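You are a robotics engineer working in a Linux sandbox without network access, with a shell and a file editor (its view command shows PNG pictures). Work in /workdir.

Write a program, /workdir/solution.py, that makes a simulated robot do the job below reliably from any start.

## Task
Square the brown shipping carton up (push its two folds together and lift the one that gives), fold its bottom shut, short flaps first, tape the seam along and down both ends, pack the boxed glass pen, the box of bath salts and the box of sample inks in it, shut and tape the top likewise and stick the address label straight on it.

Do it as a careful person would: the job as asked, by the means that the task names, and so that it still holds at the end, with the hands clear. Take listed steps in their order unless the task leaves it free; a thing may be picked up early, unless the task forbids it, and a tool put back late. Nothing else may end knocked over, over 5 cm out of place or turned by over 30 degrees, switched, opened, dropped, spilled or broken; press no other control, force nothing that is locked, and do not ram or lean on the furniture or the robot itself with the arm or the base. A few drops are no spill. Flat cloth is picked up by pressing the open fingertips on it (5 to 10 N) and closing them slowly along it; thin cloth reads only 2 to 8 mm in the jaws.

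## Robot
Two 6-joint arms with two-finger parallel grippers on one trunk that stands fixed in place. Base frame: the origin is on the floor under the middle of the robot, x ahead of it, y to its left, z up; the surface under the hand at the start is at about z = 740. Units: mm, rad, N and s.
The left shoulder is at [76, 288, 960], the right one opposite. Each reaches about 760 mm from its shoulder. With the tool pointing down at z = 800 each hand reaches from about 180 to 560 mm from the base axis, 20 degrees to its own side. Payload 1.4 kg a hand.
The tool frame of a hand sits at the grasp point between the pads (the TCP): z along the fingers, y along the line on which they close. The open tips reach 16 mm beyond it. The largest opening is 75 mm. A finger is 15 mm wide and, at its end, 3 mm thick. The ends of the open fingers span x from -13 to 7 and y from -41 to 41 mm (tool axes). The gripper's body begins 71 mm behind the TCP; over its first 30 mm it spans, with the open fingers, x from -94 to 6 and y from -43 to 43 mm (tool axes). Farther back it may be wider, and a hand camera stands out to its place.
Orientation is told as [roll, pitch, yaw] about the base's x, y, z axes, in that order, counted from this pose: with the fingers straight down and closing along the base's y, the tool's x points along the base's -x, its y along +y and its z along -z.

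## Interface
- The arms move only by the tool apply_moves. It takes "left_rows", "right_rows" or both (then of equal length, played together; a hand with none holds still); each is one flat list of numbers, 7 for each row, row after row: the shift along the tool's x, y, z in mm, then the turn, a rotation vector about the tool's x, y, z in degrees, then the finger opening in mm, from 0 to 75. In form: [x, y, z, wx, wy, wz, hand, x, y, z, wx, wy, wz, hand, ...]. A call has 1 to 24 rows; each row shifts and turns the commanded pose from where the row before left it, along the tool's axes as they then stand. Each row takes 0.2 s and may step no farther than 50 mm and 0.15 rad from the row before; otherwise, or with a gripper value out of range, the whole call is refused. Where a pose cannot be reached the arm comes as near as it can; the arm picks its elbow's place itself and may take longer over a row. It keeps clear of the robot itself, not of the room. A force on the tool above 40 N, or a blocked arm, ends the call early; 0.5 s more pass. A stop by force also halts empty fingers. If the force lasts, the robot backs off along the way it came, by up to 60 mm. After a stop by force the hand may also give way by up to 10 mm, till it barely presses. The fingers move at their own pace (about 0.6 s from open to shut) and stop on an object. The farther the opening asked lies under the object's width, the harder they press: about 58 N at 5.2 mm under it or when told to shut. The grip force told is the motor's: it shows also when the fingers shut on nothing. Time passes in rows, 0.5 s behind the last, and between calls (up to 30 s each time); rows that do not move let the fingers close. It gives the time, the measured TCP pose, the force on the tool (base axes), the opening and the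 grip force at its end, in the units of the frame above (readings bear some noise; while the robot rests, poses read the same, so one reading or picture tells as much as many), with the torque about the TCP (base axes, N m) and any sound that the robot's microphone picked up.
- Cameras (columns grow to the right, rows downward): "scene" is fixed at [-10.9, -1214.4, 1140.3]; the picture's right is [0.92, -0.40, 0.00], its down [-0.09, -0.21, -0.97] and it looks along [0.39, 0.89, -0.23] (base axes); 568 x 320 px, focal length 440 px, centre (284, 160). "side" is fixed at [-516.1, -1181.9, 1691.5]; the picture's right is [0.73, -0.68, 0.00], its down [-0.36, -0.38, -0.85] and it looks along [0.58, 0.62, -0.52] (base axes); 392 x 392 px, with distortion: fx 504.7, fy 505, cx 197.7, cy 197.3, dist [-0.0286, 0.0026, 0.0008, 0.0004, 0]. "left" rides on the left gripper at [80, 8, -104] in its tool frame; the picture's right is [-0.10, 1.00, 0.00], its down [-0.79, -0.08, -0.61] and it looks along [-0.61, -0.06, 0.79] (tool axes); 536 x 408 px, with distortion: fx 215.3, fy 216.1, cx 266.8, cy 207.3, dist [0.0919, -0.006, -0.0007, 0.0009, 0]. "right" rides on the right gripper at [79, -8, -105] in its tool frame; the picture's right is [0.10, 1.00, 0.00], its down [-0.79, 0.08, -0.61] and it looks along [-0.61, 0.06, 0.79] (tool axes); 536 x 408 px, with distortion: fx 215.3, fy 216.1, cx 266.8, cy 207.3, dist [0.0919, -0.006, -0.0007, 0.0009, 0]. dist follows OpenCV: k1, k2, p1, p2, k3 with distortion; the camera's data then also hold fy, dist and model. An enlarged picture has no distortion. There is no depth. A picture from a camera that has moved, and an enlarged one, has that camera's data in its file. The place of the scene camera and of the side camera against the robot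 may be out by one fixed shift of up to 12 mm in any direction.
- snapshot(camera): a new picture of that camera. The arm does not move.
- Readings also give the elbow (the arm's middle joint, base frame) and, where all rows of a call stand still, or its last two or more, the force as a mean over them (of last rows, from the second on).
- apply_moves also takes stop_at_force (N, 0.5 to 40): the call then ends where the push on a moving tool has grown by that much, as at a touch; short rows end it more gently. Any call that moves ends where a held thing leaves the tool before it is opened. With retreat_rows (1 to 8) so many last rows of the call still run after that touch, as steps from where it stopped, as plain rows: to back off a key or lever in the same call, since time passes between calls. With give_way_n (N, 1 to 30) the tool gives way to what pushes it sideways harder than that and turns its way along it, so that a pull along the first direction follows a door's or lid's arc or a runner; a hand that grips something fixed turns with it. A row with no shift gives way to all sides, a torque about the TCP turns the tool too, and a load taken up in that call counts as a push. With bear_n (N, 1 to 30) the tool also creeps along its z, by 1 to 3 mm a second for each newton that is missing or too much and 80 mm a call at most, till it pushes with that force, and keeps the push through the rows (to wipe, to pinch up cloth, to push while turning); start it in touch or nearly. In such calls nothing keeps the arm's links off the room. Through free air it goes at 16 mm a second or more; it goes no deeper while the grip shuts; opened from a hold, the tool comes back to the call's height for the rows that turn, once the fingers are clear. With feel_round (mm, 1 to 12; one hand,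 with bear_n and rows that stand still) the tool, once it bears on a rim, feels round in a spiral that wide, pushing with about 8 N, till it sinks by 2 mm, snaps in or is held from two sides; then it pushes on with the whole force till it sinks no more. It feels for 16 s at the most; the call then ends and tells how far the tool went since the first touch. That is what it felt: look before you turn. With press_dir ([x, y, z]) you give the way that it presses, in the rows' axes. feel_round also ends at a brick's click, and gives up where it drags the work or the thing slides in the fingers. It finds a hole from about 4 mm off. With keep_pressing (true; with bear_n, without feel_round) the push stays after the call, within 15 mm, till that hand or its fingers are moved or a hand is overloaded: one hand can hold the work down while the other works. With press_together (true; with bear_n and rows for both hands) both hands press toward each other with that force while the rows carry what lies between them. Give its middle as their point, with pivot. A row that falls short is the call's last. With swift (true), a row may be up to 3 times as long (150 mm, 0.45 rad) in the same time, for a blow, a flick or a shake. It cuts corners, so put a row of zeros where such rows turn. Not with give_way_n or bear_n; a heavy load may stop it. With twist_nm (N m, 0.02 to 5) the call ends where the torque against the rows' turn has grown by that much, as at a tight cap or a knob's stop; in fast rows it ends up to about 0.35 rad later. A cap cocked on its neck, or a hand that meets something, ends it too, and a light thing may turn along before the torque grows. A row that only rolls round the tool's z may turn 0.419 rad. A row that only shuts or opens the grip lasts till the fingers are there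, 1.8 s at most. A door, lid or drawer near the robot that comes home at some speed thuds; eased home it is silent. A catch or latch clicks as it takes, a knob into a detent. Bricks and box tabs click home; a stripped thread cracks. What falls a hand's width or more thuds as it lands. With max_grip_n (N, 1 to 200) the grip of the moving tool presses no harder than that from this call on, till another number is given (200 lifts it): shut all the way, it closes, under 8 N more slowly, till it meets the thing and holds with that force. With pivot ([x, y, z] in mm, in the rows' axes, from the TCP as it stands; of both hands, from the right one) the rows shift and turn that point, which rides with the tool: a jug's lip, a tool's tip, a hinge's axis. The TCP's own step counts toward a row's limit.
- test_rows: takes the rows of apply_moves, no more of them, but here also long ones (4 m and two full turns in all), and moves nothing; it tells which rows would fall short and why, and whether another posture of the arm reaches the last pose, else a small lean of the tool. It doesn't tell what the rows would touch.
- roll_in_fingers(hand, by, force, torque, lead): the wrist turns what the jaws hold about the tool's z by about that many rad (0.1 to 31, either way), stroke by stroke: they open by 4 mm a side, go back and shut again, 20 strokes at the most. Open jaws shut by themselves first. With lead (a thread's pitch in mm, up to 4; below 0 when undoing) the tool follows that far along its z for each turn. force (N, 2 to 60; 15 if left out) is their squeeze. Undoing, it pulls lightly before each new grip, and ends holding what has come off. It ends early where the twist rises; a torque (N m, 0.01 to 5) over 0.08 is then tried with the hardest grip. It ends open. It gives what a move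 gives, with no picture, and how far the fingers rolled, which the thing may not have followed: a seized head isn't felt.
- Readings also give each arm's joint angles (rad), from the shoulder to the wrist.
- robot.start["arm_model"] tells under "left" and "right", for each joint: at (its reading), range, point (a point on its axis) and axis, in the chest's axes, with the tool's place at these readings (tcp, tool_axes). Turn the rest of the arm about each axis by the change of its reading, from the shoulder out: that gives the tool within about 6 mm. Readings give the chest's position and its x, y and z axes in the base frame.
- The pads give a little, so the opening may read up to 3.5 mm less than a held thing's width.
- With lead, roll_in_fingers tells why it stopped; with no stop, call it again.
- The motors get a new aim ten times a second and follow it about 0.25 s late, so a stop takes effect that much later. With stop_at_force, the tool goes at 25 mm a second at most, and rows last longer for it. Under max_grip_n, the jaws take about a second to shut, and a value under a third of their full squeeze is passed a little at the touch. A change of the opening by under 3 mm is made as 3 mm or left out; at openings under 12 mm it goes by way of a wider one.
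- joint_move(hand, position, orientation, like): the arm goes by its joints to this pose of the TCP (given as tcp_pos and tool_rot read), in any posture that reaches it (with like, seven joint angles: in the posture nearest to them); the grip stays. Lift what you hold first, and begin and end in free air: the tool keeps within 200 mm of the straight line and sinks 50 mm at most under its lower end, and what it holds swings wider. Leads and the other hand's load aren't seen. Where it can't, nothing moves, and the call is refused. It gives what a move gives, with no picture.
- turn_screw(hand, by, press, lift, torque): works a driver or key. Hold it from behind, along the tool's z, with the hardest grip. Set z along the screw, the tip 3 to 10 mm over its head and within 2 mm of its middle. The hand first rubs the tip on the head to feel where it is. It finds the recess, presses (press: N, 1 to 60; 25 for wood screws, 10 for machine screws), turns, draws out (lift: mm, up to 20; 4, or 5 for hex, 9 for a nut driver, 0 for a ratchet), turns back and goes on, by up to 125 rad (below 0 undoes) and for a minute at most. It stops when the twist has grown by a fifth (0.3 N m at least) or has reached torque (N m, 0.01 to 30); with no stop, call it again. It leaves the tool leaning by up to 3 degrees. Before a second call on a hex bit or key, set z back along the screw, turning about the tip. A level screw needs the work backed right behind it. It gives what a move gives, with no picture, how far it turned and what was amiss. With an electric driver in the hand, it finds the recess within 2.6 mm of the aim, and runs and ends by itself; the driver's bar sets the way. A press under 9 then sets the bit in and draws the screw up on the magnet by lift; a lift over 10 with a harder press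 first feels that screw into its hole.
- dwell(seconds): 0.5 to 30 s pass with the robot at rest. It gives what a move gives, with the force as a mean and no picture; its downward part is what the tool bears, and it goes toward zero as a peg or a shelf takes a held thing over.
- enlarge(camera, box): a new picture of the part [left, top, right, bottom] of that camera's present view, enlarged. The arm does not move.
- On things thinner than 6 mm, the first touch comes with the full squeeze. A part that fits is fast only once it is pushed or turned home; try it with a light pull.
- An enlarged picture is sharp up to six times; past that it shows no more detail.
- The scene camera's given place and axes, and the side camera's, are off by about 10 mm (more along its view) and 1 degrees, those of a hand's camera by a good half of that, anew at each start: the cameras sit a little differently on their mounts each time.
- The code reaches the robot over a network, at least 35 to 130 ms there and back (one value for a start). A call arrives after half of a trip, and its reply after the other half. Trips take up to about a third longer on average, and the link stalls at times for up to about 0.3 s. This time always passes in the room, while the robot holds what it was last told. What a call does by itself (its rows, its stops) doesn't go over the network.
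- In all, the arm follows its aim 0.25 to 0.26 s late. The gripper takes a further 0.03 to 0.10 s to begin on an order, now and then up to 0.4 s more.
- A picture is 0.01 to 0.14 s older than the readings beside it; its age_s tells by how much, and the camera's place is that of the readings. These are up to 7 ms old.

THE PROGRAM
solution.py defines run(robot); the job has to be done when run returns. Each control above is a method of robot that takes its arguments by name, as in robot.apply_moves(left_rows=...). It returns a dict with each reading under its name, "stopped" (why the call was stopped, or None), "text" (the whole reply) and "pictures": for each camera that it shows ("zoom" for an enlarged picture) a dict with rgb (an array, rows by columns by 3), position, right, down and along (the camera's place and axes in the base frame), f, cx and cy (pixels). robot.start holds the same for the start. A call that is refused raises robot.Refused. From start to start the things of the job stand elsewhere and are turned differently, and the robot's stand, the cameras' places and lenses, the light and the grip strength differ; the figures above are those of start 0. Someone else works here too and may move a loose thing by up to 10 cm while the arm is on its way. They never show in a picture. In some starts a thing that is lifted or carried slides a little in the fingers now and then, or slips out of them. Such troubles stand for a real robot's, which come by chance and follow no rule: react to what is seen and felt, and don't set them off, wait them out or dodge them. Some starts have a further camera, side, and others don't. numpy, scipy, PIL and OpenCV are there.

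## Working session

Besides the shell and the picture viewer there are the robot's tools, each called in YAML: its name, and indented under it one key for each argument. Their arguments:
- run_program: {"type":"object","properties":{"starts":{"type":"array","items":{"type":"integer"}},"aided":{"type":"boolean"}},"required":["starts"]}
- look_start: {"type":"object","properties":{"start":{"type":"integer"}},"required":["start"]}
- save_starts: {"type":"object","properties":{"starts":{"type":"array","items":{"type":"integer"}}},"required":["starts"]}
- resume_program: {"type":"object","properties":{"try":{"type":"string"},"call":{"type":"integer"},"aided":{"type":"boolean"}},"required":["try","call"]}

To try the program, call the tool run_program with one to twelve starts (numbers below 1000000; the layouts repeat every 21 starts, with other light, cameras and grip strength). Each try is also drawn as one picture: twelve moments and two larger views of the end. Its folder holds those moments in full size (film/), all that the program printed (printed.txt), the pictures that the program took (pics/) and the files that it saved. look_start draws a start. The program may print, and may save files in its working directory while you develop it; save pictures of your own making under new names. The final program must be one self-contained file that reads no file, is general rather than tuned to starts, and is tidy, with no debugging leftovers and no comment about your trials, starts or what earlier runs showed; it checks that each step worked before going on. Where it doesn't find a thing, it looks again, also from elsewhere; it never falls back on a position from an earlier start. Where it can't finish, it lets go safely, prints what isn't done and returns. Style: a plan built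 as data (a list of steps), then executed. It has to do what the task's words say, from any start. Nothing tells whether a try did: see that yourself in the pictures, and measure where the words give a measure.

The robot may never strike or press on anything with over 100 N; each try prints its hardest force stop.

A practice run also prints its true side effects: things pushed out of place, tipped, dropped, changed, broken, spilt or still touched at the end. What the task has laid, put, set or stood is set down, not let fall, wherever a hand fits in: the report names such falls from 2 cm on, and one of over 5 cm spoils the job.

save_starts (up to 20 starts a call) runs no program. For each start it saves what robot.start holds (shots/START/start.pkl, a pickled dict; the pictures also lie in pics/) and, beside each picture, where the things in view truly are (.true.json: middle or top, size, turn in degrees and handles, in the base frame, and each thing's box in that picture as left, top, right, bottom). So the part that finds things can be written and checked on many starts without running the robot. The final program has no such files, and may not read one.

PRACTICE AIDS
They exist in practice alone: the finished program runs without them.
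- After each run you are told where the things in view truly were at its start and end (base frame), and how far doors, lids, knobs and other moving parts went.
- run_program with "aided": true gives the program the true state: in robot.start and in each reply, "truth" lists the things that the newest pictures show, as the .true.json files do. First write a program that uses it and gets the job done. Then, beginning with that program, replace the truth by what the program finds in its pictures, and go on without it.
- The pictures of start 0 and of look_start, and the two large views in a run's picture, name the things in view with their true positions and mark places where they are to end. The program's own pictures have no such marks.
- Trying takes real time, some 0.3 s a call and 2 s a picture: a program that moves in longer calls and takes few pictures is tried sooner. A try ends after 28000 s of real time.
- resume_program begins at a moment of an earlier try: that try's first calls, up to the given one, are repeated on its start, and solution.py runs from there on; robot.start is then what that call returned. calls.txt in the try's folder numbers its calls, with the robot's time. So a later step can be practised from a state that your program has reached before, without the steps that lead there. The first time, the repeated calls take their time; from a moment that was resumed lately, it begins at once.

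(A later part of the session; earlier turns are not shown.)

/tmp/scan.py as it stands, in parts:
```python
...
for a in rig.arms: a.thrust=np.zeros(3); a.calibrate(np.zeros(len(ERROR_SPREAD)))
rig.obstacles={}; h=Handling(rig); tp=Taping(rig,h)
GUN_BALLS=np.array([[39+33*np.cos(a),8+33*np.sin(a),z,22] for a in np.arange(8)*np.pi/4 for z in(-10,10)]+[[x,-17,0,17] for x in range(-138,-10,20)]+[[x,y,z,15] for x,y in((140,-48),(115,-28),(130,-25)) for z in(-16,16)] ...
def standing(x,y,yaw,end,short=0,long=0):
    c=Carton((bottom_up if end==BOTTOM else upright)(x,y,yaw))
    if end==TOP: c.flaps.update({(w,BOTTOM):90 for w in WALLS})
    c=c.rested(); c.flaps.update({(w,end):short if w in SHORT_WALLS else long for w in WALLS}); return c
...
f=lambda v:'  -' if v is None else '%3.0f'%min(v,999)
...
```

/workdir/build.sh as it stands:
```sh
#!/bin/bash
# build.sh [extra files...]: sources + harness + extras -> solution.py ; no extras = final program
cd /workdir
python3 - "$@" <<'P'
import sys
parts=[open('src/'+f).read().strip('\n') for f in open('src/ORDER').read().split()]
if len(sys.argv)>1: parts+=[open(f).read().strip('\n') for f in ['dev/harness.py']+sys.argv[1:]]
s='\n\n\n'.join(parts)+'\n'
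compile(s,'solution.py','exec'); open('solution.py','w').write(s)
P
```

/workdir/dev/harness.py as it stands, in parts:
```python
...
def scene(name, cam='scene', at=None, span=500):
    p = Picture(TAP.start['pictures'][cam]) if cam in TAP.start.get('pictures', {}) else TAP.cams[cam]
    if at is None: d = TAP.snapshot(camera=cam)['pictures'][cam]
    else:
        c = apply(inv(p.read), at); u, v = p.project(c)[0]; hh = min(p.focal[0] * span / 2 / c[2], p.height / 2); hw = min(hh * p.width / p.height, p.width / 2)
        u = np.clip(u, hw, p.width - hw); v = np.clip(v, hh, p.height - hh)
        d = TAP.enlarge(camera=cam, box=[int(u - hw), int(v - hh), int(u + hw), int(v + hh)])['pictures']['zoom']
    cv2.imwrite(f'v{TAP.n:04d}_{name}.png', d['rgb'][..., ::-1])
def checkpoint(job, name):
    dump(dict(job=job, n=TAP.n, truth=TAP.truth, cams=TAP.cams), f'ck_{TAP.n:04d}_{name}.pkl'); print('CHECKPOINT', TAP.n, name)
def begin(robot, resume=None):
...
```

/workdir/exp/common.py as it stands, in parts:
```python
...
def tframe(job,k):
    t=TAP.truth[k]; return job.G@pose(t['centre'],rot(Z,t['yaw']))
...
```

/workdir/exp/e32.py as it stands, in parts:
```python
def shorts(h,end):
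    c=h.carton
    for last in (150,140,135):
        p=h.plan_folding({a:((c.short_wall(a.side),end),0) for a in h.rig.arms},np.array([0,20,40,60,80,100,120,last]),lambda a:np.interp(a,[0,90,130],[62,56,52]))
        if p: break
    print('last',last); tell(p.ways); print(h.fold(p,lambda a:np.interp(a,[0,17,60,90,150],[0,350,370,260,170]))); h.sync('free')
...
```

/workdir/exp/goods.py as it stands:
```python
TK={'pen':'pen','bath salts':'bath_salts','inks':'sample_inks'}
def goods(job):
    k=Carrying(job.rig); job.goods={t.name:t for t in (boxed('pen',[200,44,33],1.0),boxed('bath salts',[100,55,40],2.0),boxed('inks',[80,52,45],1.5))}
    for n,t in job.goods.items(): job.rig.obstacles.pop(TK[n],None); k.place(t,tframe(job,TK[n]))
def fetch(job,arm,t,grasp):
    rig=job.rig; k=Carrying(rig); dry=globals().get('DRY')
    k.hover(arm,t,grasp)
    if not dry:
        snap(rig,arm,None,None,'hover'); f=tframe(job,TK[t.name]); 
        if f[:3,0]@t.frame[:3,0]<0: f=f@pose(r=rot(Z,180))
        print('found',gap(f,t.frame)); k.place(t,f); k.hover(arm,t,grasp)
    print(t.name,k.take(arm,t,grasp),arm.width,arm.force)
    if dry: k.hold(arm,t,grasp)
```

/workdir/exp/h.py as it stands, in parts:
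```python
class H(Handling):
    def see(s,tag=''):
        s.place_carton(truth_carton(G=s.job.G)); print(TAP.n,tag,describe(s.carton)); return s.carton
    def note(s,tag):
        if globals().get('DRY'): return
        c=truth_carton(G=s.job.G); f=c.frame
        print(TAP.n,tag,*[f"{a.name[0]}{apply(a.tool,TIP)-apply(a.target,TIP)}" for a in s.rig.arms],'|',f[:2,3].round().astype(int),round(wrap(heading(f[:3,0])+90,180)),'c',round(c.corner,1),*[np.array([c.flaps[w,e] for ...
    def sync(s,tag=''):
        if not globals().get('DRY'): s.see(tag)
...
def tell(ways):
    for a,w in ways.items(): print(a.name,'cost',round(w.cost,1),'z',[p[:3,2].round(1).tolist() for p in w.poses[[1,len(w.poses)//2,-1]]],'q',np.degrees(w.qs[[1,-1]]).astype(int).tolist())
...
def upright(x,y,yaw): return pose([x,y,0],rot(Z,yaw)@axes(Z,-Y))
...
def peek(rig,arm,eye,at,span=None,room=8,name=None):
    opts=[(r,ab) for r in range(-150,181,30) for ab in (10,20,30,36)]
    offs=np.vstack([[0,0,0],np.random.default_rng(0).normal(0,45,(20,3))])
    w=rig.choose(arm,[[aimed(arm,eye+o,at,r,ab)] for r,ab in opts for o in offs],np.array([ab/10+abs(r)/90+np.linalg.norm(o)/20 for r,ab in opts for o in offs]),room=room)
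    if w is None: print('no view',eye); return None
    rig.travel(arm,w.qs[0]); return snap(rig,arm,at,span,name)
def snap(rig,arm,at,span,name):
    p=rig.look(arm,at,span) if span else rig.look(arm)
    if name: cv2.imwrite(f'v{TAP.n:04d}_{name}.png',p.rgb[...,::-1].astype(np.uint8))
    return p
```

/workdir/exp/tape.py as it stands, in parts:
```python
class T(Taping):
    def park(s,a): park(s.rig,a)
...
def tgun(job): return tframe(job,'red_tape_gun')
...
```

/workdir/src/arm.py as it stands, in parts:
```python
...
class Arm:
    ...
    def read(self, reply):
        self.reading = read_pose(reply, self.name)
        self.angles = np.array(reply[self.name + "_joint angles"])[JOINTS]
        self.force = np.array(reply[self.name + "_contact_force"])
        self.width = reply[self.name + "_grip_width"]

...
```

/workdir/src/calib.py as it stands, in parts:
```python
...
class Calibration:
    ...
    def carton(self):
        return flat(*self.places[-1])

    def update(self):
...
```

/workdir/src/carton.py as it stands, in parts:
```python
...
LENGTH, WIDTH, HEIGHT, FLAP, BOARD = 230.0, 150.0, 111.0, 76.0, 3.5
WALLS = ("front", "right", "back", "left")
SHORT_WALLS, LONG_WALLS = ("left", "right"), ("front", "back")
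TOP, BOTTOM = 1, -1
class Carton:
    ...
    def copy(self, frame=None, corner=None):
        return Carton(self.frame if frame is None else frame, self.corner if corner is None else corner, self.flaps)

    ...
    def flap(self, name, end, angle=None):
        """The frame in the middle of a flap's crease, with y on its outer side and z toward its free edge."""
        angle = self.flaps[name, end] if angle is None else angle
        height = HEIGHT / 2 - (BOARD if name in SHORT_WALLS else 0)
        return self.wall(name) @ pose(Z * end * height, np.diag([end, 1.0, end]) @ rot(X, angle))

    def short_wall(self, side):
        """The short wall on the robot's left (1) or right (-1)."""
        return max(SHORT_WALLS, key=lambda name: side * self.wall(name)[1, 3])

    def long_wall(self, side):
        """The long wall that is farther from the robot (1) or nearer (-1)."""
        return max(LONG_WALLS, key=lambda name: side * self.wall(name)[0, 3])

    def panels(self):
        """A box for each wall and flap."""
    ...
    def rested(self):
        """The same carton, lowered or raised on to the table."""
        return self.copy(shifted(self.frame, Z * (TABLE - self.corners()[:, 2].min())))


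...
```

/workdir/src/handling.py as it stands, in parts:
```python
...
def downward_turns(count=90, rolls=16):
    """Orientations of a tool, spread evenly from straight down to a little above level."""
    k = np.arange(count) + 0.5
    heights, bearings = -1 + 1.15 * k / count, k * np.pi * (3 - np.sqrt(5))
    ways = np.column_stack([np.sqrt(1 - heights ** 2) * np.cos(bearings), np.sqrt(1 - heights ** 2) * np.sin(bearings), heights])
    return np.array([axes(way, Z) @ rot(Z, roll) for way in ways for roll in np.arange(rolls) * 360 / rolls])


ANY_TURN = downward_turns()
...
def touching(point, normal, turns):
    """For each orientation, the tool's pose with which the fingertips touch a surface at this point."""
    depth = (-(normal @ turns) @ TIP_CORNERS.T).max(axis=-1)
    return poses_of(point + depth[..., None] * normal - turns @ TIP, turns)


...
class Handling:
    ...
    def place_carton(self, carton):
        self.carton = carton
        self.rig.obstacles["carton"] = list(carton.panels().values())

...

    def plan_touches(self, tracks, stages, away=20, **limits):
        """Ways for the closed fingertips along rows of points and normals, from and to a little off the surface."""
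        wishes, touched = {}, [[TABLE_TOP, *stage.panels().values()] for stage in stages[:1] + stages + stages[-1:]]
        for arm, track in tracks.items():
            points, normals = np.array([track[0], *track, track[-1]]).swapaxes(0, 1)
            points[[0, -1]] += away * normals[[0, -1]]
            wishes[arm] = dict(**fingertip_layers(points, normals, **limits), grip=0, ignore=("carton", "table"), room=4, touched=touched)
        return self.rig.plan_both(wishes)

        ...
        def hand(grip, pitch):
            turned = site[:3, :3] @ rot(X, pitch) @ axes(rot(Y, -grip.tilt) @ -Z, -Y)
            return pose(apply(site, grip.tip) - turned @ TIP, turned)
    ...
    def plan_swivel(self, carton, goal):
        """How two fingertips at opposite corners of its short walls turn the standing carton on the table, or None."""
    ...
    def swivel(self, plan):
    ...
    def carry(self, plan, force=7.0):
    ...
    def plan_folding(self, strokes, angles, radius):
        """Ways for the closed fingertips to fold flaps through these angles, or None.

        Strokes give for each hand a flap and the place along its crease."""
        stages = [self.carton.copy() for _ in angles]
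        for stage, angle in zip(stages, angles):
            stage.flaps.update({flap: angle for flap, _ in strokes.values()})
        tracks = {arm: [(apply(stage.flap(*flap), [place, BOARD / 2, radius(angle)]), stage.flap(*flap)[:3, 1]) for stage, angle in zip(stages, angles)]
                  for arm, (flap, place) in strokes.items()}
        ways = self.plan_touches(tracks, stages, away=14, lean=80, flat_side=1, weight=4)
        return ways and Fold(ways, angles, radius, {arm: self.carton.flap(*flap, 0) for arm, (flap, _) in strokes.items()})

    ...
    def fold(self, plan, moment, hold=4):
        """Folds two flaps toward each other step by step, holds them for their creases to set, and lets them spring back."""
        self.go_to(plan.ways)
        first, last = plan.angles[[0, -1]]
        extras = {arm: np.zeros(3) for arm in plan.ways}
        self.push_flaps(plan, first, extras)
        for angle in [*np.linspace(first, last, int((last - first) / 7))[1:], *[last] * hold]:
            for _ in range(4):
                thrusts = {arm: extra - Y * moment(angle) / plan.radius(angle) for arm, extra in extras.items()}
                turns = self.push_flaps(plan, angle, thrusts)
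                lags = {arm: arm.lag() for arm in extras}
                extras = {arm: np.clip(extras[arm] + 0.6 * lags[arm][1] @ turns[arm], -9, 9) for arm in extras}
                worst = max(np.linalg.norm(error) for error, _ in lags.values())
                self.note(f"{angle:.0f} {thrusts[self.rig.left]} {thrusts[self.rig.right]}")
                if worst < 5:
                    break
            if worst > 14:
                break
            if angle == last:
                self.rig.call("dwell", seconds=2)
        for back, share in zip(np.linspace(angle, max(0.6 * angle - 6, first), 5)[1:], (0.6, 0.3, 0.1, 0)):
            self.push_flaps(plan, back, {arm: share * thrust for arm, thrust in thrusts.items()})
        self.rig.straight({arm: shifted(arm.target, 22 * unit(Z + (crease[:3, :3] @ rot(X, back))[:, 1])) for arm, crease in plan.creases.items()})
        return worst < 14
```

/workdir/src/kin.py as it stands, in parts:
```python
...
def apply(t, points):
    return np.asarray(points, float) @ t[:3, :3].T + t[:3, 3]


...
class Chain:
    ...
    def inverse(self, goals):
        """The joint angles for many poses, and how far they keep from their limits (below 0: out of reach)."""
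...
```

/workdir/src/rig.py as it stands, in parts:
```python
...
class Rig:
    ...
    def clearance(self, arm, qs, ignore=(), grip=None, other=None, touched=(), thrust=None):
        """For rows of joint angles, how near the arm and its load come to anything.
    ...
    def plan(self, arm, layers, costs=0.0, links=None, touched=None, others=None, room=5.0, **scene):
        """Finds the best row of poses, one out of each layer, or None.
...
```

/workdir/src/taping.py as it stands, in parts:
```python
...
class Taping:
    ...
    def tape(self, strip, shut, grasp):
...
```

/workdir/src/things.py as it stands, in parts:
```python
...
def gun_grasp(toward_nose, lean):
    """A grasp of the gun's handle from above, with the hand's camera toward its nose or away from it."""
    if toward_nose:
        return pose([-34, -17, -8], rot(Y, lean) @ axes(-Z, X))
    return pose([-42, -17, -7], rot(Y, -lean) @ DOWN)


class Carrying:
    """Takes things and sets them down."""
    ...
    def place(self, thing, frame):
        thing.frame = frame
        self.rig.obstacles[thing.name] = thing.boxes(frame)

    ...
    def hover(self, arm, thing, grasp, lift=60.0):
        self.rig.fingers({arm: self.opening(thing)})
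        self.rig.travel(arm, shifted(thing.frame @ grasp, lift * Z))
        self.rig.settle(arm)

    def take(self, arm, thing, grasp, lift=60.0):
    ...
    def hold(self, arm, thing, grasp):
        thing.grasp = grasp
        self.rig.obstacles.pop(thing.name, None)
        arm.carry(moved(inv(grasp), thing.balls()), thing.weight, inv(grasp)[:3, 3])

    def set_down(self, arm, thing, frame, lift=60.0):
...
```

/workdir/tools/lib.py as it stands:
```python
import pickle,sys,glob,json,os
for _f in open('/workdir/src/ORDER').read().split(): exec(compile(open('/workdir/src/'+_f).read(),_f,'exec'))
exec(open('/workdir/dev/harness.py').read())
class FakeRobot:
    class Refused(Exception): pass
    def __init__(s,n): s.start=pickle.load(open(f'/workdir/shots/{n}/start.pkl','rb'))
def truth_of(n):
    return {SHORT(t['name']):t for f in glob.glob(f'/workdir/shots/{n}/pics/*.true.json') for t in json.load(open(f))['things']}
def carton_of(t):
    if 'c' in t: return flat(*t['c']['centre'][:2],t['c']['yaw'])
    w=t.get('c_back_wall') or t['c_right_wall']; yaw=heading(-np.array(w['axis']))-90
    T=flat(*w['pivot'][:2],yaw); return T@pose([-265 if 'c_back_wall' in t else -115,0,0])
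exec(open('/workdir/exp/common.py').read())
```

```bash
cd /workdir && python3 - <<'P'
s=open('/workdir/src/handling.py').read()
s=s.replace("def plan_touches(self, tracks, stages, away=20, **limits):","def plan_touches(self, tracks, stages, away=(20, 20), **limits):")
s=s.replace("points[[0, -1]] += away * normals[[0, -1]]","points[[0, -1]] += np.c_[list(away)] * normals[[0, -1]]").replace("away=14, lean=80","away=(14, 0), lean=80")
open('/workdir/src/handling.py','w').write(s)
P
cat > /tmp/s2.py <<'E'
exec(open('/tmp/scan.py').read().split("if __name__")[0])
def sc(x,y,yaw,end,r,place,last=148):
    h.place_carton(standing(x,y,yaw,end,0,0)); c=h.carton
    p=h.plan_folding({a:((w:=c.short_wall(a.side),end),place*np.sign(c.flap(w,end)[0,0])*(1 if a is L else .5)) for a in rig.arms},np.array([0,20,40,60,80,100,118,134,last]),lambda a:np.interp(a,[0,90,last],[62,56,r]))
    rig.obstacles={}; return p and sum(w.cost for w in p.ways.values())
end=int(sys.argv[1])
for yaw in (-10,5,20):
  for y in (-110,-170):
    print('end',end,'yaw',yaw,'y',y,' | '.join(' '.join(f(sc(x,y,yaw,end,r,pl)) for r in (50,38) for pl in (0,25)) for x in (380,440,500)),flush=True)
E
(python3 /tmp/s2.py 1 > /tmp/a.txt &  python3 /tmp/s2.py -1 > /tmp/b.txt; wait; cat /tmp/a.txt /tmp/b.txt)
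```

```text
end 1 yaw -10 y -110   -   -   -   - |   -   -   -   - |   -   -   -   -
end 1 yaw -10 y -170   -   -   -   - |   -   -   -   - |   -   -   -   -
end 1 yaw 5 y -110   -   -   -   - |   -   -   -   - |   -   -   -   -
end 1 yaw 5 y -170   -   -   -   - |   -   -   -   - |   -   -   -   -
end 1 yaw 20 y -110   -   -   -   - |   -   -   -   - |   -   -   -   -
end 1 yaw 20 y -170   -   -   -   - |   -   -   -   - |   -   -   -   -
end -1 yaw -10 y -110   -   -   -   - |   -   -   -   - |   -   -   -   -
end -1 yaw -10 y -170   -   -   -   - |   -   -   -   - |   -   -   -   -
end -1 yaw 5 y -110   -   -   -   - |   -   -   -   - |   -   -   -   -
end -1 yaw 5 y -170   -   -   -   - |   -   -   -   - |   -   -   -   -
end -1 yaw 20 y -110   -   -   -   - |   -   -   -   - |   -   -   -   -
end -1 yaw 20 y -170   -   -   -   - |   -   -   -   - |   -   -   -   -
```

```bash
cd /workdir && cat > /tmp/s3.py <<'E'
exec(open('/tmp/scan.py').read().split("if __name__")[0])
FINE=downward_turns(400,24)
def best(x,y,yaw,end,arm,angle,r,place,turns):
    c=standing(x,y,yaw,end,angle,0); F=c.flap(w:=c.short_wall(arm.side),end); n=F[:3,1]
    T=touching(apply(F,[place*np.sign(F[0,0]),BOARD/2,r]),n,turns); qs,sl=arm.chain.inverse(T); ok=(sl>0)&(-n@turns[:,:,2].T>np.cos(np.radians(85)))
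    if not ok.any(): return '   reach'
    fr=rig.clearance(arm,qs[ok],('carton','table','arm'),0,touched=list(c.panels().values())); k=fr.argmax()
    return f"{fr[k]:3.0f}({np.degrees(np.arccos(-n@turns[ok][k][:,2])):2.0f},{(fr>4).sum():3d})"
for end in (1,-1):
  for y in (-110,-170,-230):
    for arm in (L,R):
      print('end',end,'y',y,arm.name[0],' | '.join(' '.join(best(440,y,5,end,arm,147,r,pl,t) for r in (50,36) for pl in (0,25)) for t in (ANY_TURN,FINE)),flush=True)
E
python3 /tmp/s3.py
```

```text
end 1 y -110 l  13(63,  9)  19(63,  7)  13(76, 13)  19(63, 14) |  20(60, 57)  22(53, 60)  20(60, 80)  22(53, 90)
end 1 y -110 r -12(63,  0) -11(61,  0)  -8(63,  0)  -8(63,  0) | -11(58,  0) -11(58,  0)  -8(64,  0)  -8(64,  0)
end 1 y -170 l  12(76,  4)  11(78,  6)  13(76,  7)  13(78, 11) |  16(72, 27)  19(64, 40)  18(67, 49)  19(64, 61)
end 1 y -170 r -12(63,  0) -11(61,  0)  -8(63,  0)  -8(63,  0) | -11(58,  0) -11(58,  0)  -8(64,  0)  -8(64,  0)
end 1 y -230 l   8(78,  2)   9(78,  2)  11(78,  5)  13(78,  6) |   8(82,  6)  12(72, 12)  12(75, 23)  14(72, 26)
end 1 y -230 r -12(63,  0) -11(61,  0)  -8(63,  0)  -8(63,  0) | -11(58,  0) -11(58,  0)  -8(64,  0)  -8(64,  0)
end -1 y -110 l  13(63,  7)  19(63,  7)  13(76, 10)  19(63, 13) |  18(67, 41)  21(58, 50)  18(67, 58)  21(58, 71)
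end -1 y -110 r  -7(23,  0)  -7(23,  0)  -7(23,  0)  -5(24,  0) | -10(27,  0)  -5(19,  0)  -5(27,  0)  -4(19,  0)
end -1 y -170 l   8(78,  2)  11(78,  3)  11(78,  5)  13(78,  7) |  14(75, 14)  16(71, 25)  14(75, 30)  16(71, 42)
end -1 y -170 r  -7(23,  0)  -7(23,  0)  -7(23,  0)  -5(24,  0) |  -5(18,  0)  -3(15,  0)  -2(18,  0)  -1(12,  0)
end -1 y -230 l  -1(81,  0)   5(81,  1)   6(78,  2)  11(81,  4) |   8(82,  2)   7(80,  3)  10(82, 13)  13(78, 11)
end -1 y -230 r  -7(23,  0)  -7(23,  0)  -7(23,  0)  -5(24,  0) |  -0(11,  0)  -3(15,  0)  -2(18,  0)  -1(12,  0)
```

```bash
cd /workdir && sed -i 's/^rig.obstacles={}; h=/R.carry(); rig.obstacles={}; h=/' /tmp/scan.py && (python3 /tmp/s2.py 1 > /tmp/a.txt &  python3 /tmp/s2.py -1 > /tmp/b.txt; wait; cat /tmp/a.txt /tmp/b.txt)
```

```text
end 1 yaw -10 y -110   -   -  68   - |  70   -  67  71 |  72  72  66  66
end 1 yaw -10 y -170   -   -  69  70 |  71  70  64  64 |   -  80  90  70
end 1 yaw 5 y -110   -   -  69   - |  75  83  70  72 |  78   -  69  82
end 1 yaw 5 y -170  79   -  74  75 |  77   -  68  77 |  77  80  75  73
end 1 yaw 20 y -110   -   -   -   - |  82  86  71  70 |  89  92  78  78
end 1 yaw 20 y -170  80   -  71   - |  83   -  78  80 |   -   -   -  81
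end -1 yaw -10 y -110  71   -  64  76 |  73  71  65   - |  92  82  83  81
end -1 yaw -10 y -170  69  70  64  64 |  74  78  70  71 |   -  97   -  86
end -1 yaw 5 y -110  73   -  67  74 |  74  84  74  78 |  83  79  76  74
end -1 yaw 5 y -170  80   -  74  86 |  78  77  70  71 |   -   -  91   -
end -1 yaw 20 y -110  84  88  73  75 |  85  90  76  80 |   -   -   -  84
end -1 yaw 20 y -170  82   -  78  83 |   -   -  96  84 |   -   -   -   -
```

```bash
cd /workdir && python3 - <<'P'
s=open('/workdir/exp/e32.py').read()
a=s.index("    for last in"); b=s.index("def run")
s=s[:a]+'''    p=h.plan_folding({a:((c.short_wall(a.side),end),0) for a in h.rig.arms},np.array([0,20,40,60,80,100,118,134,148]),lambda a:np.interp(a,[0,90,148],[62,56,38]))
    tell(p.ways); print(h.fold(p,lambda a:np.interp(a,[0,17,60,90,150],[0,350,370,260,170]))); h.sync('free')
'''+s[b:]
open('/workdir/exp/e32.py','w').write(s)
P
./build.sh exp/common.py exp/h.py exp/goods.py exp/e32.py && python3 tools/dry.py 4 | tail -5
```

```text
left cost 38.5 z [[-0.0, -0.7, -0.7], [0.1, -0.5, -0.8], [0.3, -0.3, -0.9]] q [[29, 43, 68, 43, 48, -8], [44, 50, 66, 38, 87, -3]]
right cost 27.9 z [[0.2, 0.7, -0.7], [0.0, 0.5, -0.9], [0.0, 0.1, -1.0]] q [[-12, 26, 89, 64, 46, -88], [9, 31, 97, 48, 84, -82]]
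True
CHECKPOINT 560 shorts
dry ok: robot s 97 cpu s 3
```

resume_program:
  try: "051_start4"
  call: 488
  aided: true

```text
start 4: the program ran to its end; ended at 1169 s after 110 calls; force stops 0; side effects: none; picture: runs/052_start4/film.png
truly, at the start (base frame, mm): brown shipping carton middle [353.0, -154.0, 742.0], turned -77.0 degrees; boxed glass pen middle [313.0, 116.0, 756.0], turned 73.0 degrees; brown shipping carton inside top [305.0, -165.0, 818.0], turned -77.0 degrees; box of bath salts middle [478.0, 219.0, 760.0], turned -14.0 degrees; box of sample inks middle [436.0, 91.0, 762.0], turned -161.0 degrees; address label middle [581.0, 65.0, 815.0], turned -85.0 degrees; brown shipping carton left wall middle [344.0, -115.0, 748.0], turned to 2.0 degrees (shut 90.0, open 0.0); brown shipping carton front bottom flap middle [262.0, -175.0, 742.0], turned to 0.0 degrees (shut 90.0, open 0.0); brown shipping carton back wall middle [386.0, -301.0, 751.0], turned to 178.0 degrees (shut 90.0, open 0.0); brown shipping carton left bottom flap middle [257.0, -135.0, 748.0], turned to 0.0 degrees (shut 90.0, open 0.0); brown shipping carton back bottom flap middle [295.0, -321.0, 751.0], turned to 0.0 degrees (shut 90.0, open 0.0); brown shipping carton front top flap middle [445.0, -134.0, 742.0], turned to 0.0 degrees (shut 90.0, open 0.0); brown shipping carton left top flap middle [432.0, -95.0, 748.0], turned to 0.0 degrees (shut 90.0, open 0.0); brown shipping carton right wall middle [395.0, -340.0, 744.0], turned to 2.0 degrees (shut 90.0, open 0.0); brown shipping carton back top flap middle [478.0, -280.0, 751.0], turned to 0.0 degrees (shut 90.0, open 0.0); brown shipping carton right bottom flap middle [307.0, -359.0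, 744.0], turned to -0.0 degrees (shut 90.0, open 0.0)
truly, at the end (base frame, mm): brown shipping carton middle [521.0, -178.0, 797.0], turned -88.0 degrees; boxed glass pen middle [488.0, -176.0, 764.0], turned -88.0 degrees; brown shipping carton inside top [444.0, -181.0, 748.0], turned -88.0 degrees; box of bath salts middle [427.0, -180.0, 767.0], turned -87.0 degrees; box of sample inks middle [426.0, -183.0, 810.0], turned 3.0 degrees; address label middle [581.0, 65.0, 815.0], turned -85.0 degrees; brown shipping carton left top flap middle [441.0, -103.0, 850.0], turned to 88.0 degrees (shut 90.0, open 0.0); brown shipping carton right top flap middle [447.0, -260.0, 850.0], turned to 88.5 degrees (shut 90.0, open 0.0); brown shipping carton back top flap middle [368.0, -184.0, 891.0], turned to 1.2 degrees (shut 90.0, open 0.0); brown shipping carton left wall middle [439.0, -64.0, 797.0], turned to 90.1 degrees (shut 90.0, open 0.0); brown shipping carton front top flap middle [521.0, -178.0, 891.0], turned to -0.9 degrees (shut 90.0, open 0.0); brown shipping carton right wall middle [449.0, -298.0, 797.0], turned to 90.1 degrees (shut 90.0, open 0.0); brown shipping carton back wall middle [367.0, -184.0, 797.0], turned to 89.9 degrees (shut 90.0, open 0.0); brown shipping carton left bottom flap middle [441.0, -103.0, 745.0], turned to 89.7 degrees (shut 90.0, open 0.0); brown shipping carton right bottom flap middle [447.0, -260.0, 745.0], turned to 89.7 degrees (shut 90.0, open 0.0); brown shipping carton back bottom flap middle [405.0, -183.0, 742.0], turned to 90.0 degrees (shut 90.0, open 0.0)
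truly, parts that move: brown shipping carton left wall turns from 90 (shut) to 0 (open) degrees: 2 at the start, 2 to 90.1 on the way, 90.1 at the end; brown shipping carton front bottom flap turns from 90 (shut) to 0 (open) degrees: 0 at the start, 0 to 90.2 on the way, 90.2 at the end; brown shipping carton back wall turns from 90 (shut) to 0 (open) degrees: 178 at the start, 89.9 to 178 on the way, 89.9 at the end; brown shipping carton left bottom flap turns from 90 (shut) to 0 (open) degrees: 0 at the start, 0 to 89.9 on the way, 89.7 at the end; brown shipping carton back bottom flap turns from 90 (shut) to 0 (open) degrees: 0 at the start, 0 to 90.2 on the way, 90 at the end; brown shipping carton front top flap turns from 90 (shut) to 0 (open) degrees: 0 at the start, -0.9 to 0.4 on the way, -0.9 at the end; brown shipping carton left top flap turns from 90 (shut) to 0 (open) degrees: 0 at the start, 0 to 145 on the way, 88 at the end; brown shipping carton right wall turns from 90 (shut) to 0 (open) degrees: 2 at the start, 2 to 90.1 on the way, 90.1 at the end
] l[ 2.7 -3.5  1.9] r[-1.  -6.8 -0.1] | [ 446 -173] 3 c 90.1 [90 90 90 90] [ -1 121   1 111]
572 118 [-0.4 -3.5 -0.6] [-0.1 -4.4 -0. ] l[ 0.2 -0.4  0.3] r[-1.3 -6.1 -0.9] | [ 446 -173] 3 c 90.1 [90 90 90 90] [ -1 122   1 115]
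573 118 [-0.4 -3.5 -0.6] [-0.3 -4.2  0.6] l[-1.4  1.2 -1.3] r[-1.2 -4.1 -2.4] | [ 446 -173] 3 c 90.1 [90 90 90 90] [ -1 122   1 117]
574 126 [-0.3 -3.4 -0.6] [-0.3 -3.6  0.8] l[-4.9  1.7 -6.2] r[-2.4  0.8 -1.9] | [ 446 -173] 3 c 90.1 [90 90 90 90] [ -1 124   1 130]
575 126 [-0.2 -2.9 -1.1] [-0.4 -3.4  0.5] l[-4.5  2.1 -6.1] r[-0.5  0.6 -1. ] | [ 446 -173] 3 c 90.1 [90 90 90 90] [ -1 124   1 130]
576 126 [-0.  -2.4 -1.5] [-0.4 -3.2  0.2] l[-4.   1.4 -4.4] r[-0.5  0.2 -1. ] | [ 446 -173] 3 c 90.1 [90 90 90 90] [ -1 124   1 130]
577 126 [ 0.1 -2.1 -1.8] [-0.3 -3.   0.1] l[-3.9  1.3 -3.9] r[-0.1  0.3 -0.7] | [ 446 -173] 3 c 90.1 [90 90 90 90] [ -1 124   1 129]
578 133 [ 0.3 -1.8 -2.1] [-0.3 -2.9 -0.1] l[3.2 0.9 6.9] r[2.  1.7 1.9] | [ 446 -173] 3 c 90.1 [90 90 90 90] [ -1 126   1 124]
579 133 [ 0.4 -2.3 -0.9] [-0.3 -3.3  0.1] l[ 5.1 -1.   4.1] r[1.7 0.5 1.8] | [ 446 -173] 3 c 90.1 [90 90 90 90] [ -1 127   1 125]
580 133 [ 0.1 -2.5 -0.7] [-0.3 -3.7  0.3] l[ 4.4 -0.7  4.8] r[-1.2 -0.2 -1.3] | [ 446 -173] 3 c 90.1 [90 90 90 90] [ -1 131   1 125]
581 133 [-0.1 -2.8 -0.2] [-0.3 -3.4  0.1] l[ 3.4 -0.2  3.8] r[-1.1 -0.2 -1.6] | [ 446 -173] 3 c 90.1 [90 90 90 90] [ -1 131   1 126]
582 141 [-0.2 -3.   0.2] [-0.3 -3.1 -0.1] l[ 3.1 -3.3  3.7] r[0.3 3.4 0.4] | [ 446 -173] 3 c 90.1 [90 90 90 90] [ -1 134   1 130]
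583 141 [-0.3 -3.3  0.3] [-0.3 -3.5 -0.2] l[ 2.3 -2.4  2.2] r[0.1 0.2 0.1] | [ 446 -173] 3 c 90.1 [90 90 90 90] [ -1 137   1 133]
584 148 [-0.5 -3.5  0.3] [-0.3 -3.5 -0.2] l[ 2.8 -2.1  0. ] r[1.  0.3 2. ] | [ 446 -173] 3 c 90.1 [90 90 90 90] [ -1 142   1 142]
586 148 [-0.8 -3.6 -0.1] [-0.3 -3.8  0.2] l[ 1.  -0.1 -1.6] r[1.2 0.3 1.6] | [ 446 -173] 3 c 90.1 [90 90 90 90] [ -1 144   1 145]
588 148 [-1.  -3.5 -0.5] [-0.3 -4.1  0.5] l[ 0.5 -0.1 -1.2] r[1.1 0.3 0.8] | [ 446 -173] 3 c 90.1 [90 90 90 90] [ -1 144   1 145]
590 148 [-1.1 -3.5 -0.8] [-0.3 -4.2  0.6] l[ 0.5 -0.1 -1.2] r[0.5 0.2 0.1] | [ 446 -173] 3 c 90.1 [90 90 90 90] [ -1 145   1 145]
592 148 [-1.2 -3.4 -1.1] [-0.3 -4.2  0.6] l[ 0.5 -0.1 -1.2] r[ 0.6 -0.6  0.1] | [ 446 -173] 3 c 90.1 [90 90 90 90] [ -1 146   1 145]
True
598 free at [ 446.1 -172.5  797.3] x [0.06, -1.0, 0.0] z [0.0, 0.0, 1.0] corner 90.1 bot(f,r,b,l) [90.2 89.7 90.  89.7] top [-0.9 88.5  1.2 88. ]
CHECKPOINT 598 shorts
```

```bash
cd /workdir; cut -c1-200 runs/052_start4/printed.txt | grep -v "no plan" | head -70
```

```text
488  at [ 447.  -172.3  797.5] x [0.06, -1.0, 0.0] z [-0.0, 0.0, 1.0] corner 90.1 bot(f,r,b,l) [90.2 89.9 90.2 89.9] top [ 0.4 -0.   1.2  0.9]
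11.78905683582382 [([-4.0, 22.0, 235.0], 25), ([-4.0, 15.0, 204.0], 20), ([-4.0, 15.0, 172.0], 15), ([-4.0, 8.0, 141.0], 10), ([-4.0, 8.0, 110.0], 5), ([-4.0, -15.0, 78.0], 0), ([-4.0, -15.0, 34.0], 0
packed [ -1.7 -17.7  19.7] 0
496  at [ 446.2 -172.4  797.3] x [0.06, -1.0, -0.0] z [0.0, -0.0, 1.0] corner 90.1 bot(f,r,b,l) [90.2 89.9 90.2 89.9] top [-0.9 -0.   1.2  0.9]
found (np.float64(0.0), np.float64(0.0))
inks True 51.3 [ 0.7  0.5 -5.1]
found (np.float64(1.4554545021764247), np.float64(0.0779214922070862))
inks True 51.3 [ 1.7  3.1 -4.2]
7.4648480105625 [([-1.0, 8.0, 235.0], 20), ([-1.0, -7.0, 214.0], 15), ([-1.0, -15.0, 192.0], 10), ([-1.0, -7.0, 171.0], 10), ([-1.0, -15.0, 150.0], 5), ([-1.0, -29.0, 122.0], 0), ([-1.0, -29.0, 78.0],
packed [  1.2 -18.1  62.9] 0
538  at [ 446.2 -172.4  797.3] x [0.06, -1.0, 0.0] z [0.0, 0.0, 1.0] corner 90.1 bot(f,r,b,l) [90.2 89.9 90.2 89.9] top [-0.9 -0.   1.2  0.9]
CHECKPOINT 538 packed
left cost 38.5 z [[-0.0, -0.7, -0.7], [0.1, -0.5, -0.8], [0.3, -0.3, -0.9]] q [[29, 42, 68, 43, 48, -8], [44, 50, 66, 37, 87, -3]]
right cost 27.9 z [[0.2, 0.7, -0.7], [0.0, 0.5, -0.9], [0.0, 0.1, -1.0]] q [[-12, 26, 89, 64, 46, -89], [9, 31, 97, 48, 84, -82]]
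544 7 [ 0.  -2.5  0. ] [ 0.  -2.5  0. ] l[1.9 0.1 0.1] r[-0.7  1.4  0.6] | [ 446 -172] 3 c 90.1 [90 90 90 90] [-1  9  1  8]
545 15 [-0.2 -5.   0. ] [-0.1 -4.9 -0.1] l[ 0.6 -2.6  1.9] r[-2.6  4.3  0.8] | [ 446 -172] 3 c 90.1 [90 90 90 90] [-1 18  1 16]
546 15 [-0.2 -4.6 -0.1] [-0.2 -4.4 -0.3] l[ 1.3 -3.   2.2] r[-2.1  5.4  1. ] | [ 446 -172] 3 c 90.1 [90 90 90 90] [-1 19  1 17]
547 15 [-0.3 -4.2 -0.3] [-0.2 -3.7 -0.4] l[ 0.2 -2.4  1.6] r[-2.1  4.6  1. ] | [ 446 -172] 3 c 90.1 [90 90 90 90] [-1 19  1 17]
548 15 [-0.4 -3.8 -0.4] [-0.3 -3.2 -0.6] l[ 0.3 -2.3  1.4] r[-0.7  4.1  0.9] | [ 446 -172] 3 c 90.1 [90 90 90 90] [-1 18  1 17]
549 22 [-0.4 -4.4 -0.5] [-0.3 -3.5 -0.7] l[-1.1  2.8 -3.5] r[0.3 0.5 0.1] | [ 446 -172] 3 c 90.1 [90 90 90 90] [-1 22  1 20]
550 30 [-0.3 -4.6 -0.1] [-0.2 -3.5 -0.7] l[-1.5  2.2 -2.6] r[0.5 0.1 0.9] | [ 446 -172] 3 c 90.1 [90 90 90 90] [-1 29  1 28]
551 37 [-0.2 -4.9  0.1] [-0.2 -3.8 -0.8] l[-1.5  1.5 -4. ] r[ 0.4 -0.3  0.8] | [ 446 -172] 3 c 90.1 [90 90 90 90] [-1 35  1 37]
552 44 [-0.1 -4.8  0.4] [-0.3 -4.1 -0.9] l[-1.3  2.  -4. ] r[ 0.1  2.  -0.4] | [ 446 -172] 3 c 90.1 [90 90 90 90] [-1 44  1 43]
553 52 [-0.1 -4.7  0.7] [-0.1 -3.8 -1. ] l[-0.8  0.8 -3. ] r[0.5 2.2 0.7] | [ 446 -172] 3 c 90.1 [90 90 90 90] [-1 51  1 52]
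554 59 [-0.1 -4.5  0.9] [-0.1 -3.7 -1.2] l[-0.5  2.2 -1.1] r[0.8 1.9 0.3] | [ 446 -172] 3 c 90.1 [90 90 90 90] [-1 58  1 57]
555 67 [-0.  -4.2  1.1] [ 0.  -3.2 -1.3] l[-1.2  2.3  1.4] r[1.3 1.3 2.6] | [ 446 -172] 3 c 90.1 [90 90 90 90] [-1 63  1 62]
556 74 [ 0.1 -4.4  1.3] [ 0.  -3.3 -1.6] l[-1.1  0.7  0.1] r[1.  0.9 3.9] | [ 446 -172] 3 c 90.1 [90 90 90 90] [-1 68  1 72]
557 81 [ 0.2 -4.1  1.4] [-0.1 -3.8 -1.8] l[-0.8  1.3 -2.6] r[ 1.7 -1.   2.9] | [ 446 -172] 3 c 90.1 [90 90 90 90] [-1 76  1 82]
558 89 [ 0.2 -3.3  1.4] [-0.1 -4.1 -1.7] l[ 0.1 -0.1 -5.2] r[ 1.1 -0.3  1.4] | [ 446 -172] 3 c 90.1 [90 90 90 90] [-1 85  1 94]
559 89 [ 0.  -2.5  1. ] [-0.1 -4.4 -1.6] l[-0.3  0.2 -5.8] r[ 1.  -0.3  1.4] | [ 446 -172] 3 c 90.1 [90 90 90 90] [-1 85  1 94]
560 89 [-0.1 -1.6  0.6] [-0.1 -4.7 -1.5] l[ 0.1 -0.1 -5.2] r[ 1.5 -0.2  0.4] | [ 446 -172] 3 c 90.1 [90 90 90 90] [-1 87  1 94]
561 89 [-0.3 -0.8  0.2] [-0.  -4.8 -1.5] l[ 0.1 -0.1 -5.2] r[ 1.  -0.3 -1.2] | [ 446 -172] 3 c 90.1 [90 90 90 90] [-1 88  1 94]
562 96 [-0.5  0.2 -0.2] [ 0.1 -4.3 -1.5] l[ 0.1 -0.9  1.3] r[0.6 0.5 0.8] | [ 446 -172] 3 c 90.1 [90 90 90 90] [-1 93  1 94]
563 104 [-0.5  0.  -0.2] [ 0.2 -4.5 -1.5] l[ 0.5 -2.4  7.6] r[0.9 1.7 0.6] | [ 446 -172] 3 c 90.1 [90 90 90 90] [ -1 100   1  93]
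564 104 [-0.3 -0.9  0.3] [ 0.2 -4.6 -1.7] l[-0.3 -3.   5. ] r[ 0.6  0.9 -0.6] | [ 446 -172] 3 c 90.1 [90 90 90 90] [ -1 102   1  96]
565 104 [-0.1 -1.5  0.5] [ 0.3 -4.4 -1.9] l[ 0.3 -2.3  2.9] r[ 0.2  0.1 -1.2] | [ 446 -172] 3 c 90.1 [90 90 90 90] [ -1 103   1  99]
566 111 [-0.  -1.8  0.5] [ 0.4 -4.  -2. ] l[ 1.6 -4.4  4.5] r[-0.   0.7  0.5] | [ 446 -173] 3 c 90.1 [90 90 90 90] [ -1 108   1 102]
567 111 [-0.  -2.3  0.4] [ 0.4 -4.2 -2.1] l[ 1.2 -4.1  4.2] r[-0.   0.7  0.5] | [ 446 -173] 3 c 90.1 [90 90 90 90] [ -1 108   1 102]
568 111 [ 0.  -2.7  0.4] [ 0.4 -4.3 -2.1] l[ 1.2 -4.   3.2] r[-0.3 -0.1  0. ] | [ 446 -173] 3 c 90.1 [90 90 90 90] [ -1 108   1 103]
569 111 [ 0.  -3.   0.2] [ 0.3 -4.3 -2.1] l[ 1.3 -3.9  3.1] r[-0.3 -0.1  0. ] | [ 446 -173] 3 c 90.1 [90 90 90 90] [ -1 108   1 103]
570 118 [-0.  -3.2  0. ] [ 0.3 -4.3 -2. ] l[ 2.7 -4.7  2.5] r[-0.6 -7.   1.4] | [ 446 -173] 3 c 90.1 [90 90 90 90] [ -1 118   1 110]
571 118 [-0.2 -3.4 -0.3] [ 0.1 -4.5 -0.9] l[ 2.7 -3.5  1.9] r[-1.  -6.8 -0.1] | [ 446 -173] 3 c 90.1 [90 90 90 90] [ -1 121   1 111]
572 118 [-0.4 -3.5 -0.6] [-0.1 -4.4 -0. ] l[ 0.2 -0.4  0.3] r[-1.3 -6.1 -0.9] | [ 446 -173] 3 c 90.1 [90 90 90 90] [ -1 122   1 115]
573 118 [-0.4 -3.5 -0.6] [-0.3 -4.2  0.6] l[-1.4  1.2 -1.3] r[-1.2 -4.1 -2.4] | [ 446 -173] 3 c 90.1 [90 90 90 90] [ -1 122   1 117]
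574 126 [-0.3 -3.4 -0.6] [-0.3 -3.6  0.8] l[-4.9  1.7 -6.2] r[-2.4  0.8 -1.9] | [ 446 -173] 3 c 90.1 [90 90 90 90] [ -1 124   1 130]
575 126 [-0.2 -2.9 -1.1] [-0.4 -3.4  0.5] l[-4.5  2.1 -6.1] r[-0.5  0.6 -1. ] | [ 446 -173] 3 c 90.1 [90 90 90 90] [ -1 124   1 130]
576 126 [-0.  -2.4 -1.5] [-0.4 -3.2  0.2] l[-4.   1.4 -4.4] r[-0.5  0.2 -1. ] | [ 446 -173] 3 c 90.1 [90 90 90 90] [ -1 124   1 130]
577 126 [ 0.1 -2.1 -1.8] [-0.3 -3.   0.1] l[-3.9  1.3 -3.9] r[-0.1  0.3 -0.7] | [ 446 -173] 3 c 90.1 [90 90 90 90] [ -1 124   1 129]
578 133 [ 0.3 -1.8 -2.1] [-0.3 -2.9 -0.1] l[3.2 0.9 6.9] r[2.  1.7 1.9] | [ 446 -173] 3 c 90.1 [90 90 90 90] [ -1 126   1 124]
579 133 [ 0.4 -2.3 -0.9] [-0.3 -3.3  0.1] l[ 5.1 -1.   4.1] r[1.7 0.5 1.8] | [ 446 -173] 3 c 90.1 [90 90 90 90] [ -1 127   1 125]
580 133 [ 0.1 -2.5 -0.7] [-0.3 -3.7  0.3] l[ 4.4 -0.7  4.8] r[-1.2 -0.2 -1.3] | [ 446 -173] 3 c 90.1 [90 90 90 90] [ -1 131   1 125]
581 133 [-0.1 -2.8 -0.2] [-0.3 -3.4  0.1] l[ 3.4 -0.2  3.8] r[-1.1 -0.2 -1.6] | [ 446 -173] 3 c 90.1 [90 90 90 90] [ -1 131   1 126]
582 141 [-0.2 -3.   0.2] [-0.3 -3.1 -0.1] l[ 3.1 -3.3  3.7] r[0.3 3.4 0.4] | [ 446 -173] 3 c 90.1 [90 90 90 90] [ -1 134   1 130]
583 141 [-0.3 -3.3  0.3] [-0.3 -3.5 -0.2] l[ 2.3 -2.4  2.2] r[0.1 0.2 0.1] | [ 446 -173] 3 c 90.1 [90 90 90 90] [ -1 137   1 133]
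584 148 [-0.5 -3.5  0.3] [-0.3 -3.5 -0.2] l[ 2.8 -2.1  0. ] r[1.  0.3 2. ] | [ 446 -173] 3 c 90.1 [90 90 90 90] [ -1 142   1 142]
586 148 [-0.8 -3.6 -0.1] [-0.3 -3.8  0.2] l[ 1.  -0.1 -1.6] r[1.2 0.3 1.6] | [ 446 -173] 3 c 90.1 [90 90 90 90] [ -1 144   1 145]
588 148 [-1.  -3.5 -0.5] [-0.3 -4.1  0.5] l[ 0.5 -0.1 -1.2] r[1.1 0.3 0.8] | [ 446 -173] 3 c 90.1 [90 90 90 90] [ -1 144   1 145]
590 148 [-1.1 -3.5 -0.8] [-0.3 -4.2  0.6] l[ 0.5 -0.1 -1.2] r[0.5 0.2 0.1] | [ 446 -173] 3 c 90.1 [90 90 90 90] [ -1 145   1 145]
592 148 [-1.2 -3.4 -1.1] [-0.3 -4.2  0.6] l[ 0.5 -0.1 -1.2] r[ 0.6 -0.6  0.1] | [ 446 -173] 3 c 90.1 [90 90 90 90] [ -1 146   1 145]
True
598 free at [ 446.1 -172.5  797.3] x [0.06, -1.0, 0.0] z [0.0, 0.0, 1.0] corner 90.1 bot(f,r,b,l) [90.2 89.7 90.  89.7] top [-0.9 88.5  1.2 88. ]
CHECKPOINT 598 shorts
```

```bash
cd /workdir
python3 - <<'P'
s=open('/workdir/src/handling.py').read()
s=s.replace("if worst < 5:","if worst < (4 if angle == last else 7):")
s=s.replace('''                self.note(f"{angle:.0f} {thrusts[self.rig.left]} {thrusts[self.rig.right]}")
''','')
open('/workdir/src/handling.py','w').write(s)
P
cat > exp/e33.py <<'E'
def run(robot):
    job=begin(robot,'052*/ck_0598*'); rig=job.rig; L,R=rig.arms; h=hand(job); dry=globals().get('DRY'); c=h.see(); k=Carrying(rig); gun=job.gun; t=T(rig,h); B=gun_grasp(True,-12)
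    best=None; home=gun.frame; k.hold(R,gun,B); R.grip,g0=22,R.grip
    for x in (430,460,490):
      for y in (-150,-180):
        for yaw in (35,45):
            shut=c.copy(upright(x,y,yaw)).rested(); shut.flaps.update({(w,TOP):90 for w in WALLS}); s=t.plan(shut,B); print(x,y,yaw,s and round(s.cost))
            if s and (best is None or s.cost<best[0]): best=s.cost,x,y,yaw
    R.carry(); R.grip=g0; k.place(gun,home)
    p=h.plan_swivel(c,upright(*best[1:])); tell(p.ways); h.swivel(p); h.sync('swivelled'); c=h.carton
    for w in SHORT_WALLS: h.carton.flaps[w,TOP]=90
    p=h.plan_folding({a:((c.long_wall(a.side),TOP),-20*a.side) for a in rig.arms},np.array([0,15,30,45,60,75,90]),lambda a:np.interp(a,[0,90],[60,54])); tell(p.ways)
    h.sync()
    assert h.fold(p,lambda a:np.interp(a,[0,14,25,55,70,90],[0,350,430,430,340,260])); h.sync('free'); assert dry or min(h.carton.flaps[w,TOP] for w in LONG_WALLS)>40
    if dry: h.carton.flaps.update({(w,TOP):52 for w in LONG_WALLS}); h.place_carton(h.carton)
    rig.park(L); k.hover(R,gun,B)
    if not dry: snap(rig,R,None,None,'gun'); k.place(gun,tgun(job)); k.hover(R,gun,B)
    print(k.take(R,gun,B),R.width)
    if dry: k.hold(R,gun,B)
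    snap(rig,R,None,None,'gun'); checkpoint(job,'gun')
    shut=h.carton.copy(); shut.flaps.update({(w,TOP):90 for w in WALLS})
    s=t.plan(shut,gun.grasp); print(s.cost,s.slopes); tell({L:s.hold}); tell({L:s.brace})
    t.tape(s,shut,gun.grasp); top=s.seam
    k.set_down(R,gun,gun.frame); h.sync('taped'); rig.park(R); checkpoint(job,'taped')
    scene('tape',at=apply(top,[0,0,-30]),span=250)
    peek(rig,L,apply(top,[-260,20,80]),apply(top,[-118,0,-20]),220,name='end')
    lab=tframe(job,'address_label')[:3,3]; peek(rig,L,lab+[-160,60,110],lab,220,name='label'); peek(rig,L,lab+[-150,120,10],lab,180,name='label'); print(TAP.truth['address_label'])
E
./build.sh exp/common.py exp/h.py exp/goods.py exp/tape.py exp/e33.py && python3 tools/dry.py 4 | cut -c1-200
```

```text
598  at [ 446.1 -172.5  797.3] x [0.06, -1.0, 0.0] z [0.0, 0.0, 1.0] corner 90.1 bot(f,r,b,l) [90.2 89.7 90.  89.7] top [-0.9 88.5  1.2 88. ]
430 -150 35 19
430 -150 45 19
430 -180 35 20
430 -180 45 22
460 -150 35 21
460 -150 45 18
460 -180 35 21
460 -180 45 21
490 -150 35 28
490 -150 45 19
490 -180 35 32
490 -180 45 24
left cost 3.5 z [[0.4, -0.9, -0.3], [0.4, -0.9, -0.3], [0.4, -0.9, -0.3]] q [[34, 40, 133, -64, 59, 34], [45, 39, 140, -71, 70, 39]]
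right cost 16.6 z [[0.2, 0.7, -0.7], [0.2, 0.7, -0.7], [0.2, 0.7, -0.7]] q [[-17, 58, 70, 56, 46, 39], [-7, 72, 43, 58, 46, 75]]
left cost 17.6 z [[-0.1, -1.0, -0.2], [-0.0, -0.7, -0.7], [0.3, -0.3, -0.9]] q [[21, 65, 57, 13, 19, 68], [41, 56, 51, 47, 86, 61]]
right cost 9.6 z [[0.6, 0.7, -0.4], [0.5, 0.5, -0.7], [0.3, 0.5, -0.8]] q [[-7, -1, 145, -14, 37, 11], [8, 20, 113, 22, 65, 24]]
False 56.0
CHECKPOINT 645 gun
18.571702238928893 [90 90 90 80 70 60 50 40 40 40 50]
left cost 0.6 z [[0.5, -0.5, -0.7], [0.5, -0.5, -0.7], [0.5, -0.5, -0.7]] q [[49, 30, 95, 6, 92, 3], [49, 33, 98, 0, 92, 3]]
left cost 2.1 z [[0.1, -0.5, -0.8], [0.1, -0.5, -0.8], [0.1, -0.5, -0.8]] q [[34, 55, 51, 48, 66, 3], [34, 55, 51, 48, 66, 3]]
CHECKPOINT 668 braced
CHECKPOINT 688 taped
{'name': 'address label', 'centre': [581.0, 65.0, 815.0], 'size': [76.0, 114.0, 0.0], 'yaw': -85.0, 'tilt': 0, 'foot_top_z': [814.0, 816.0], 'n': 598}
dry ok: robot s 161 cpu s 7
```

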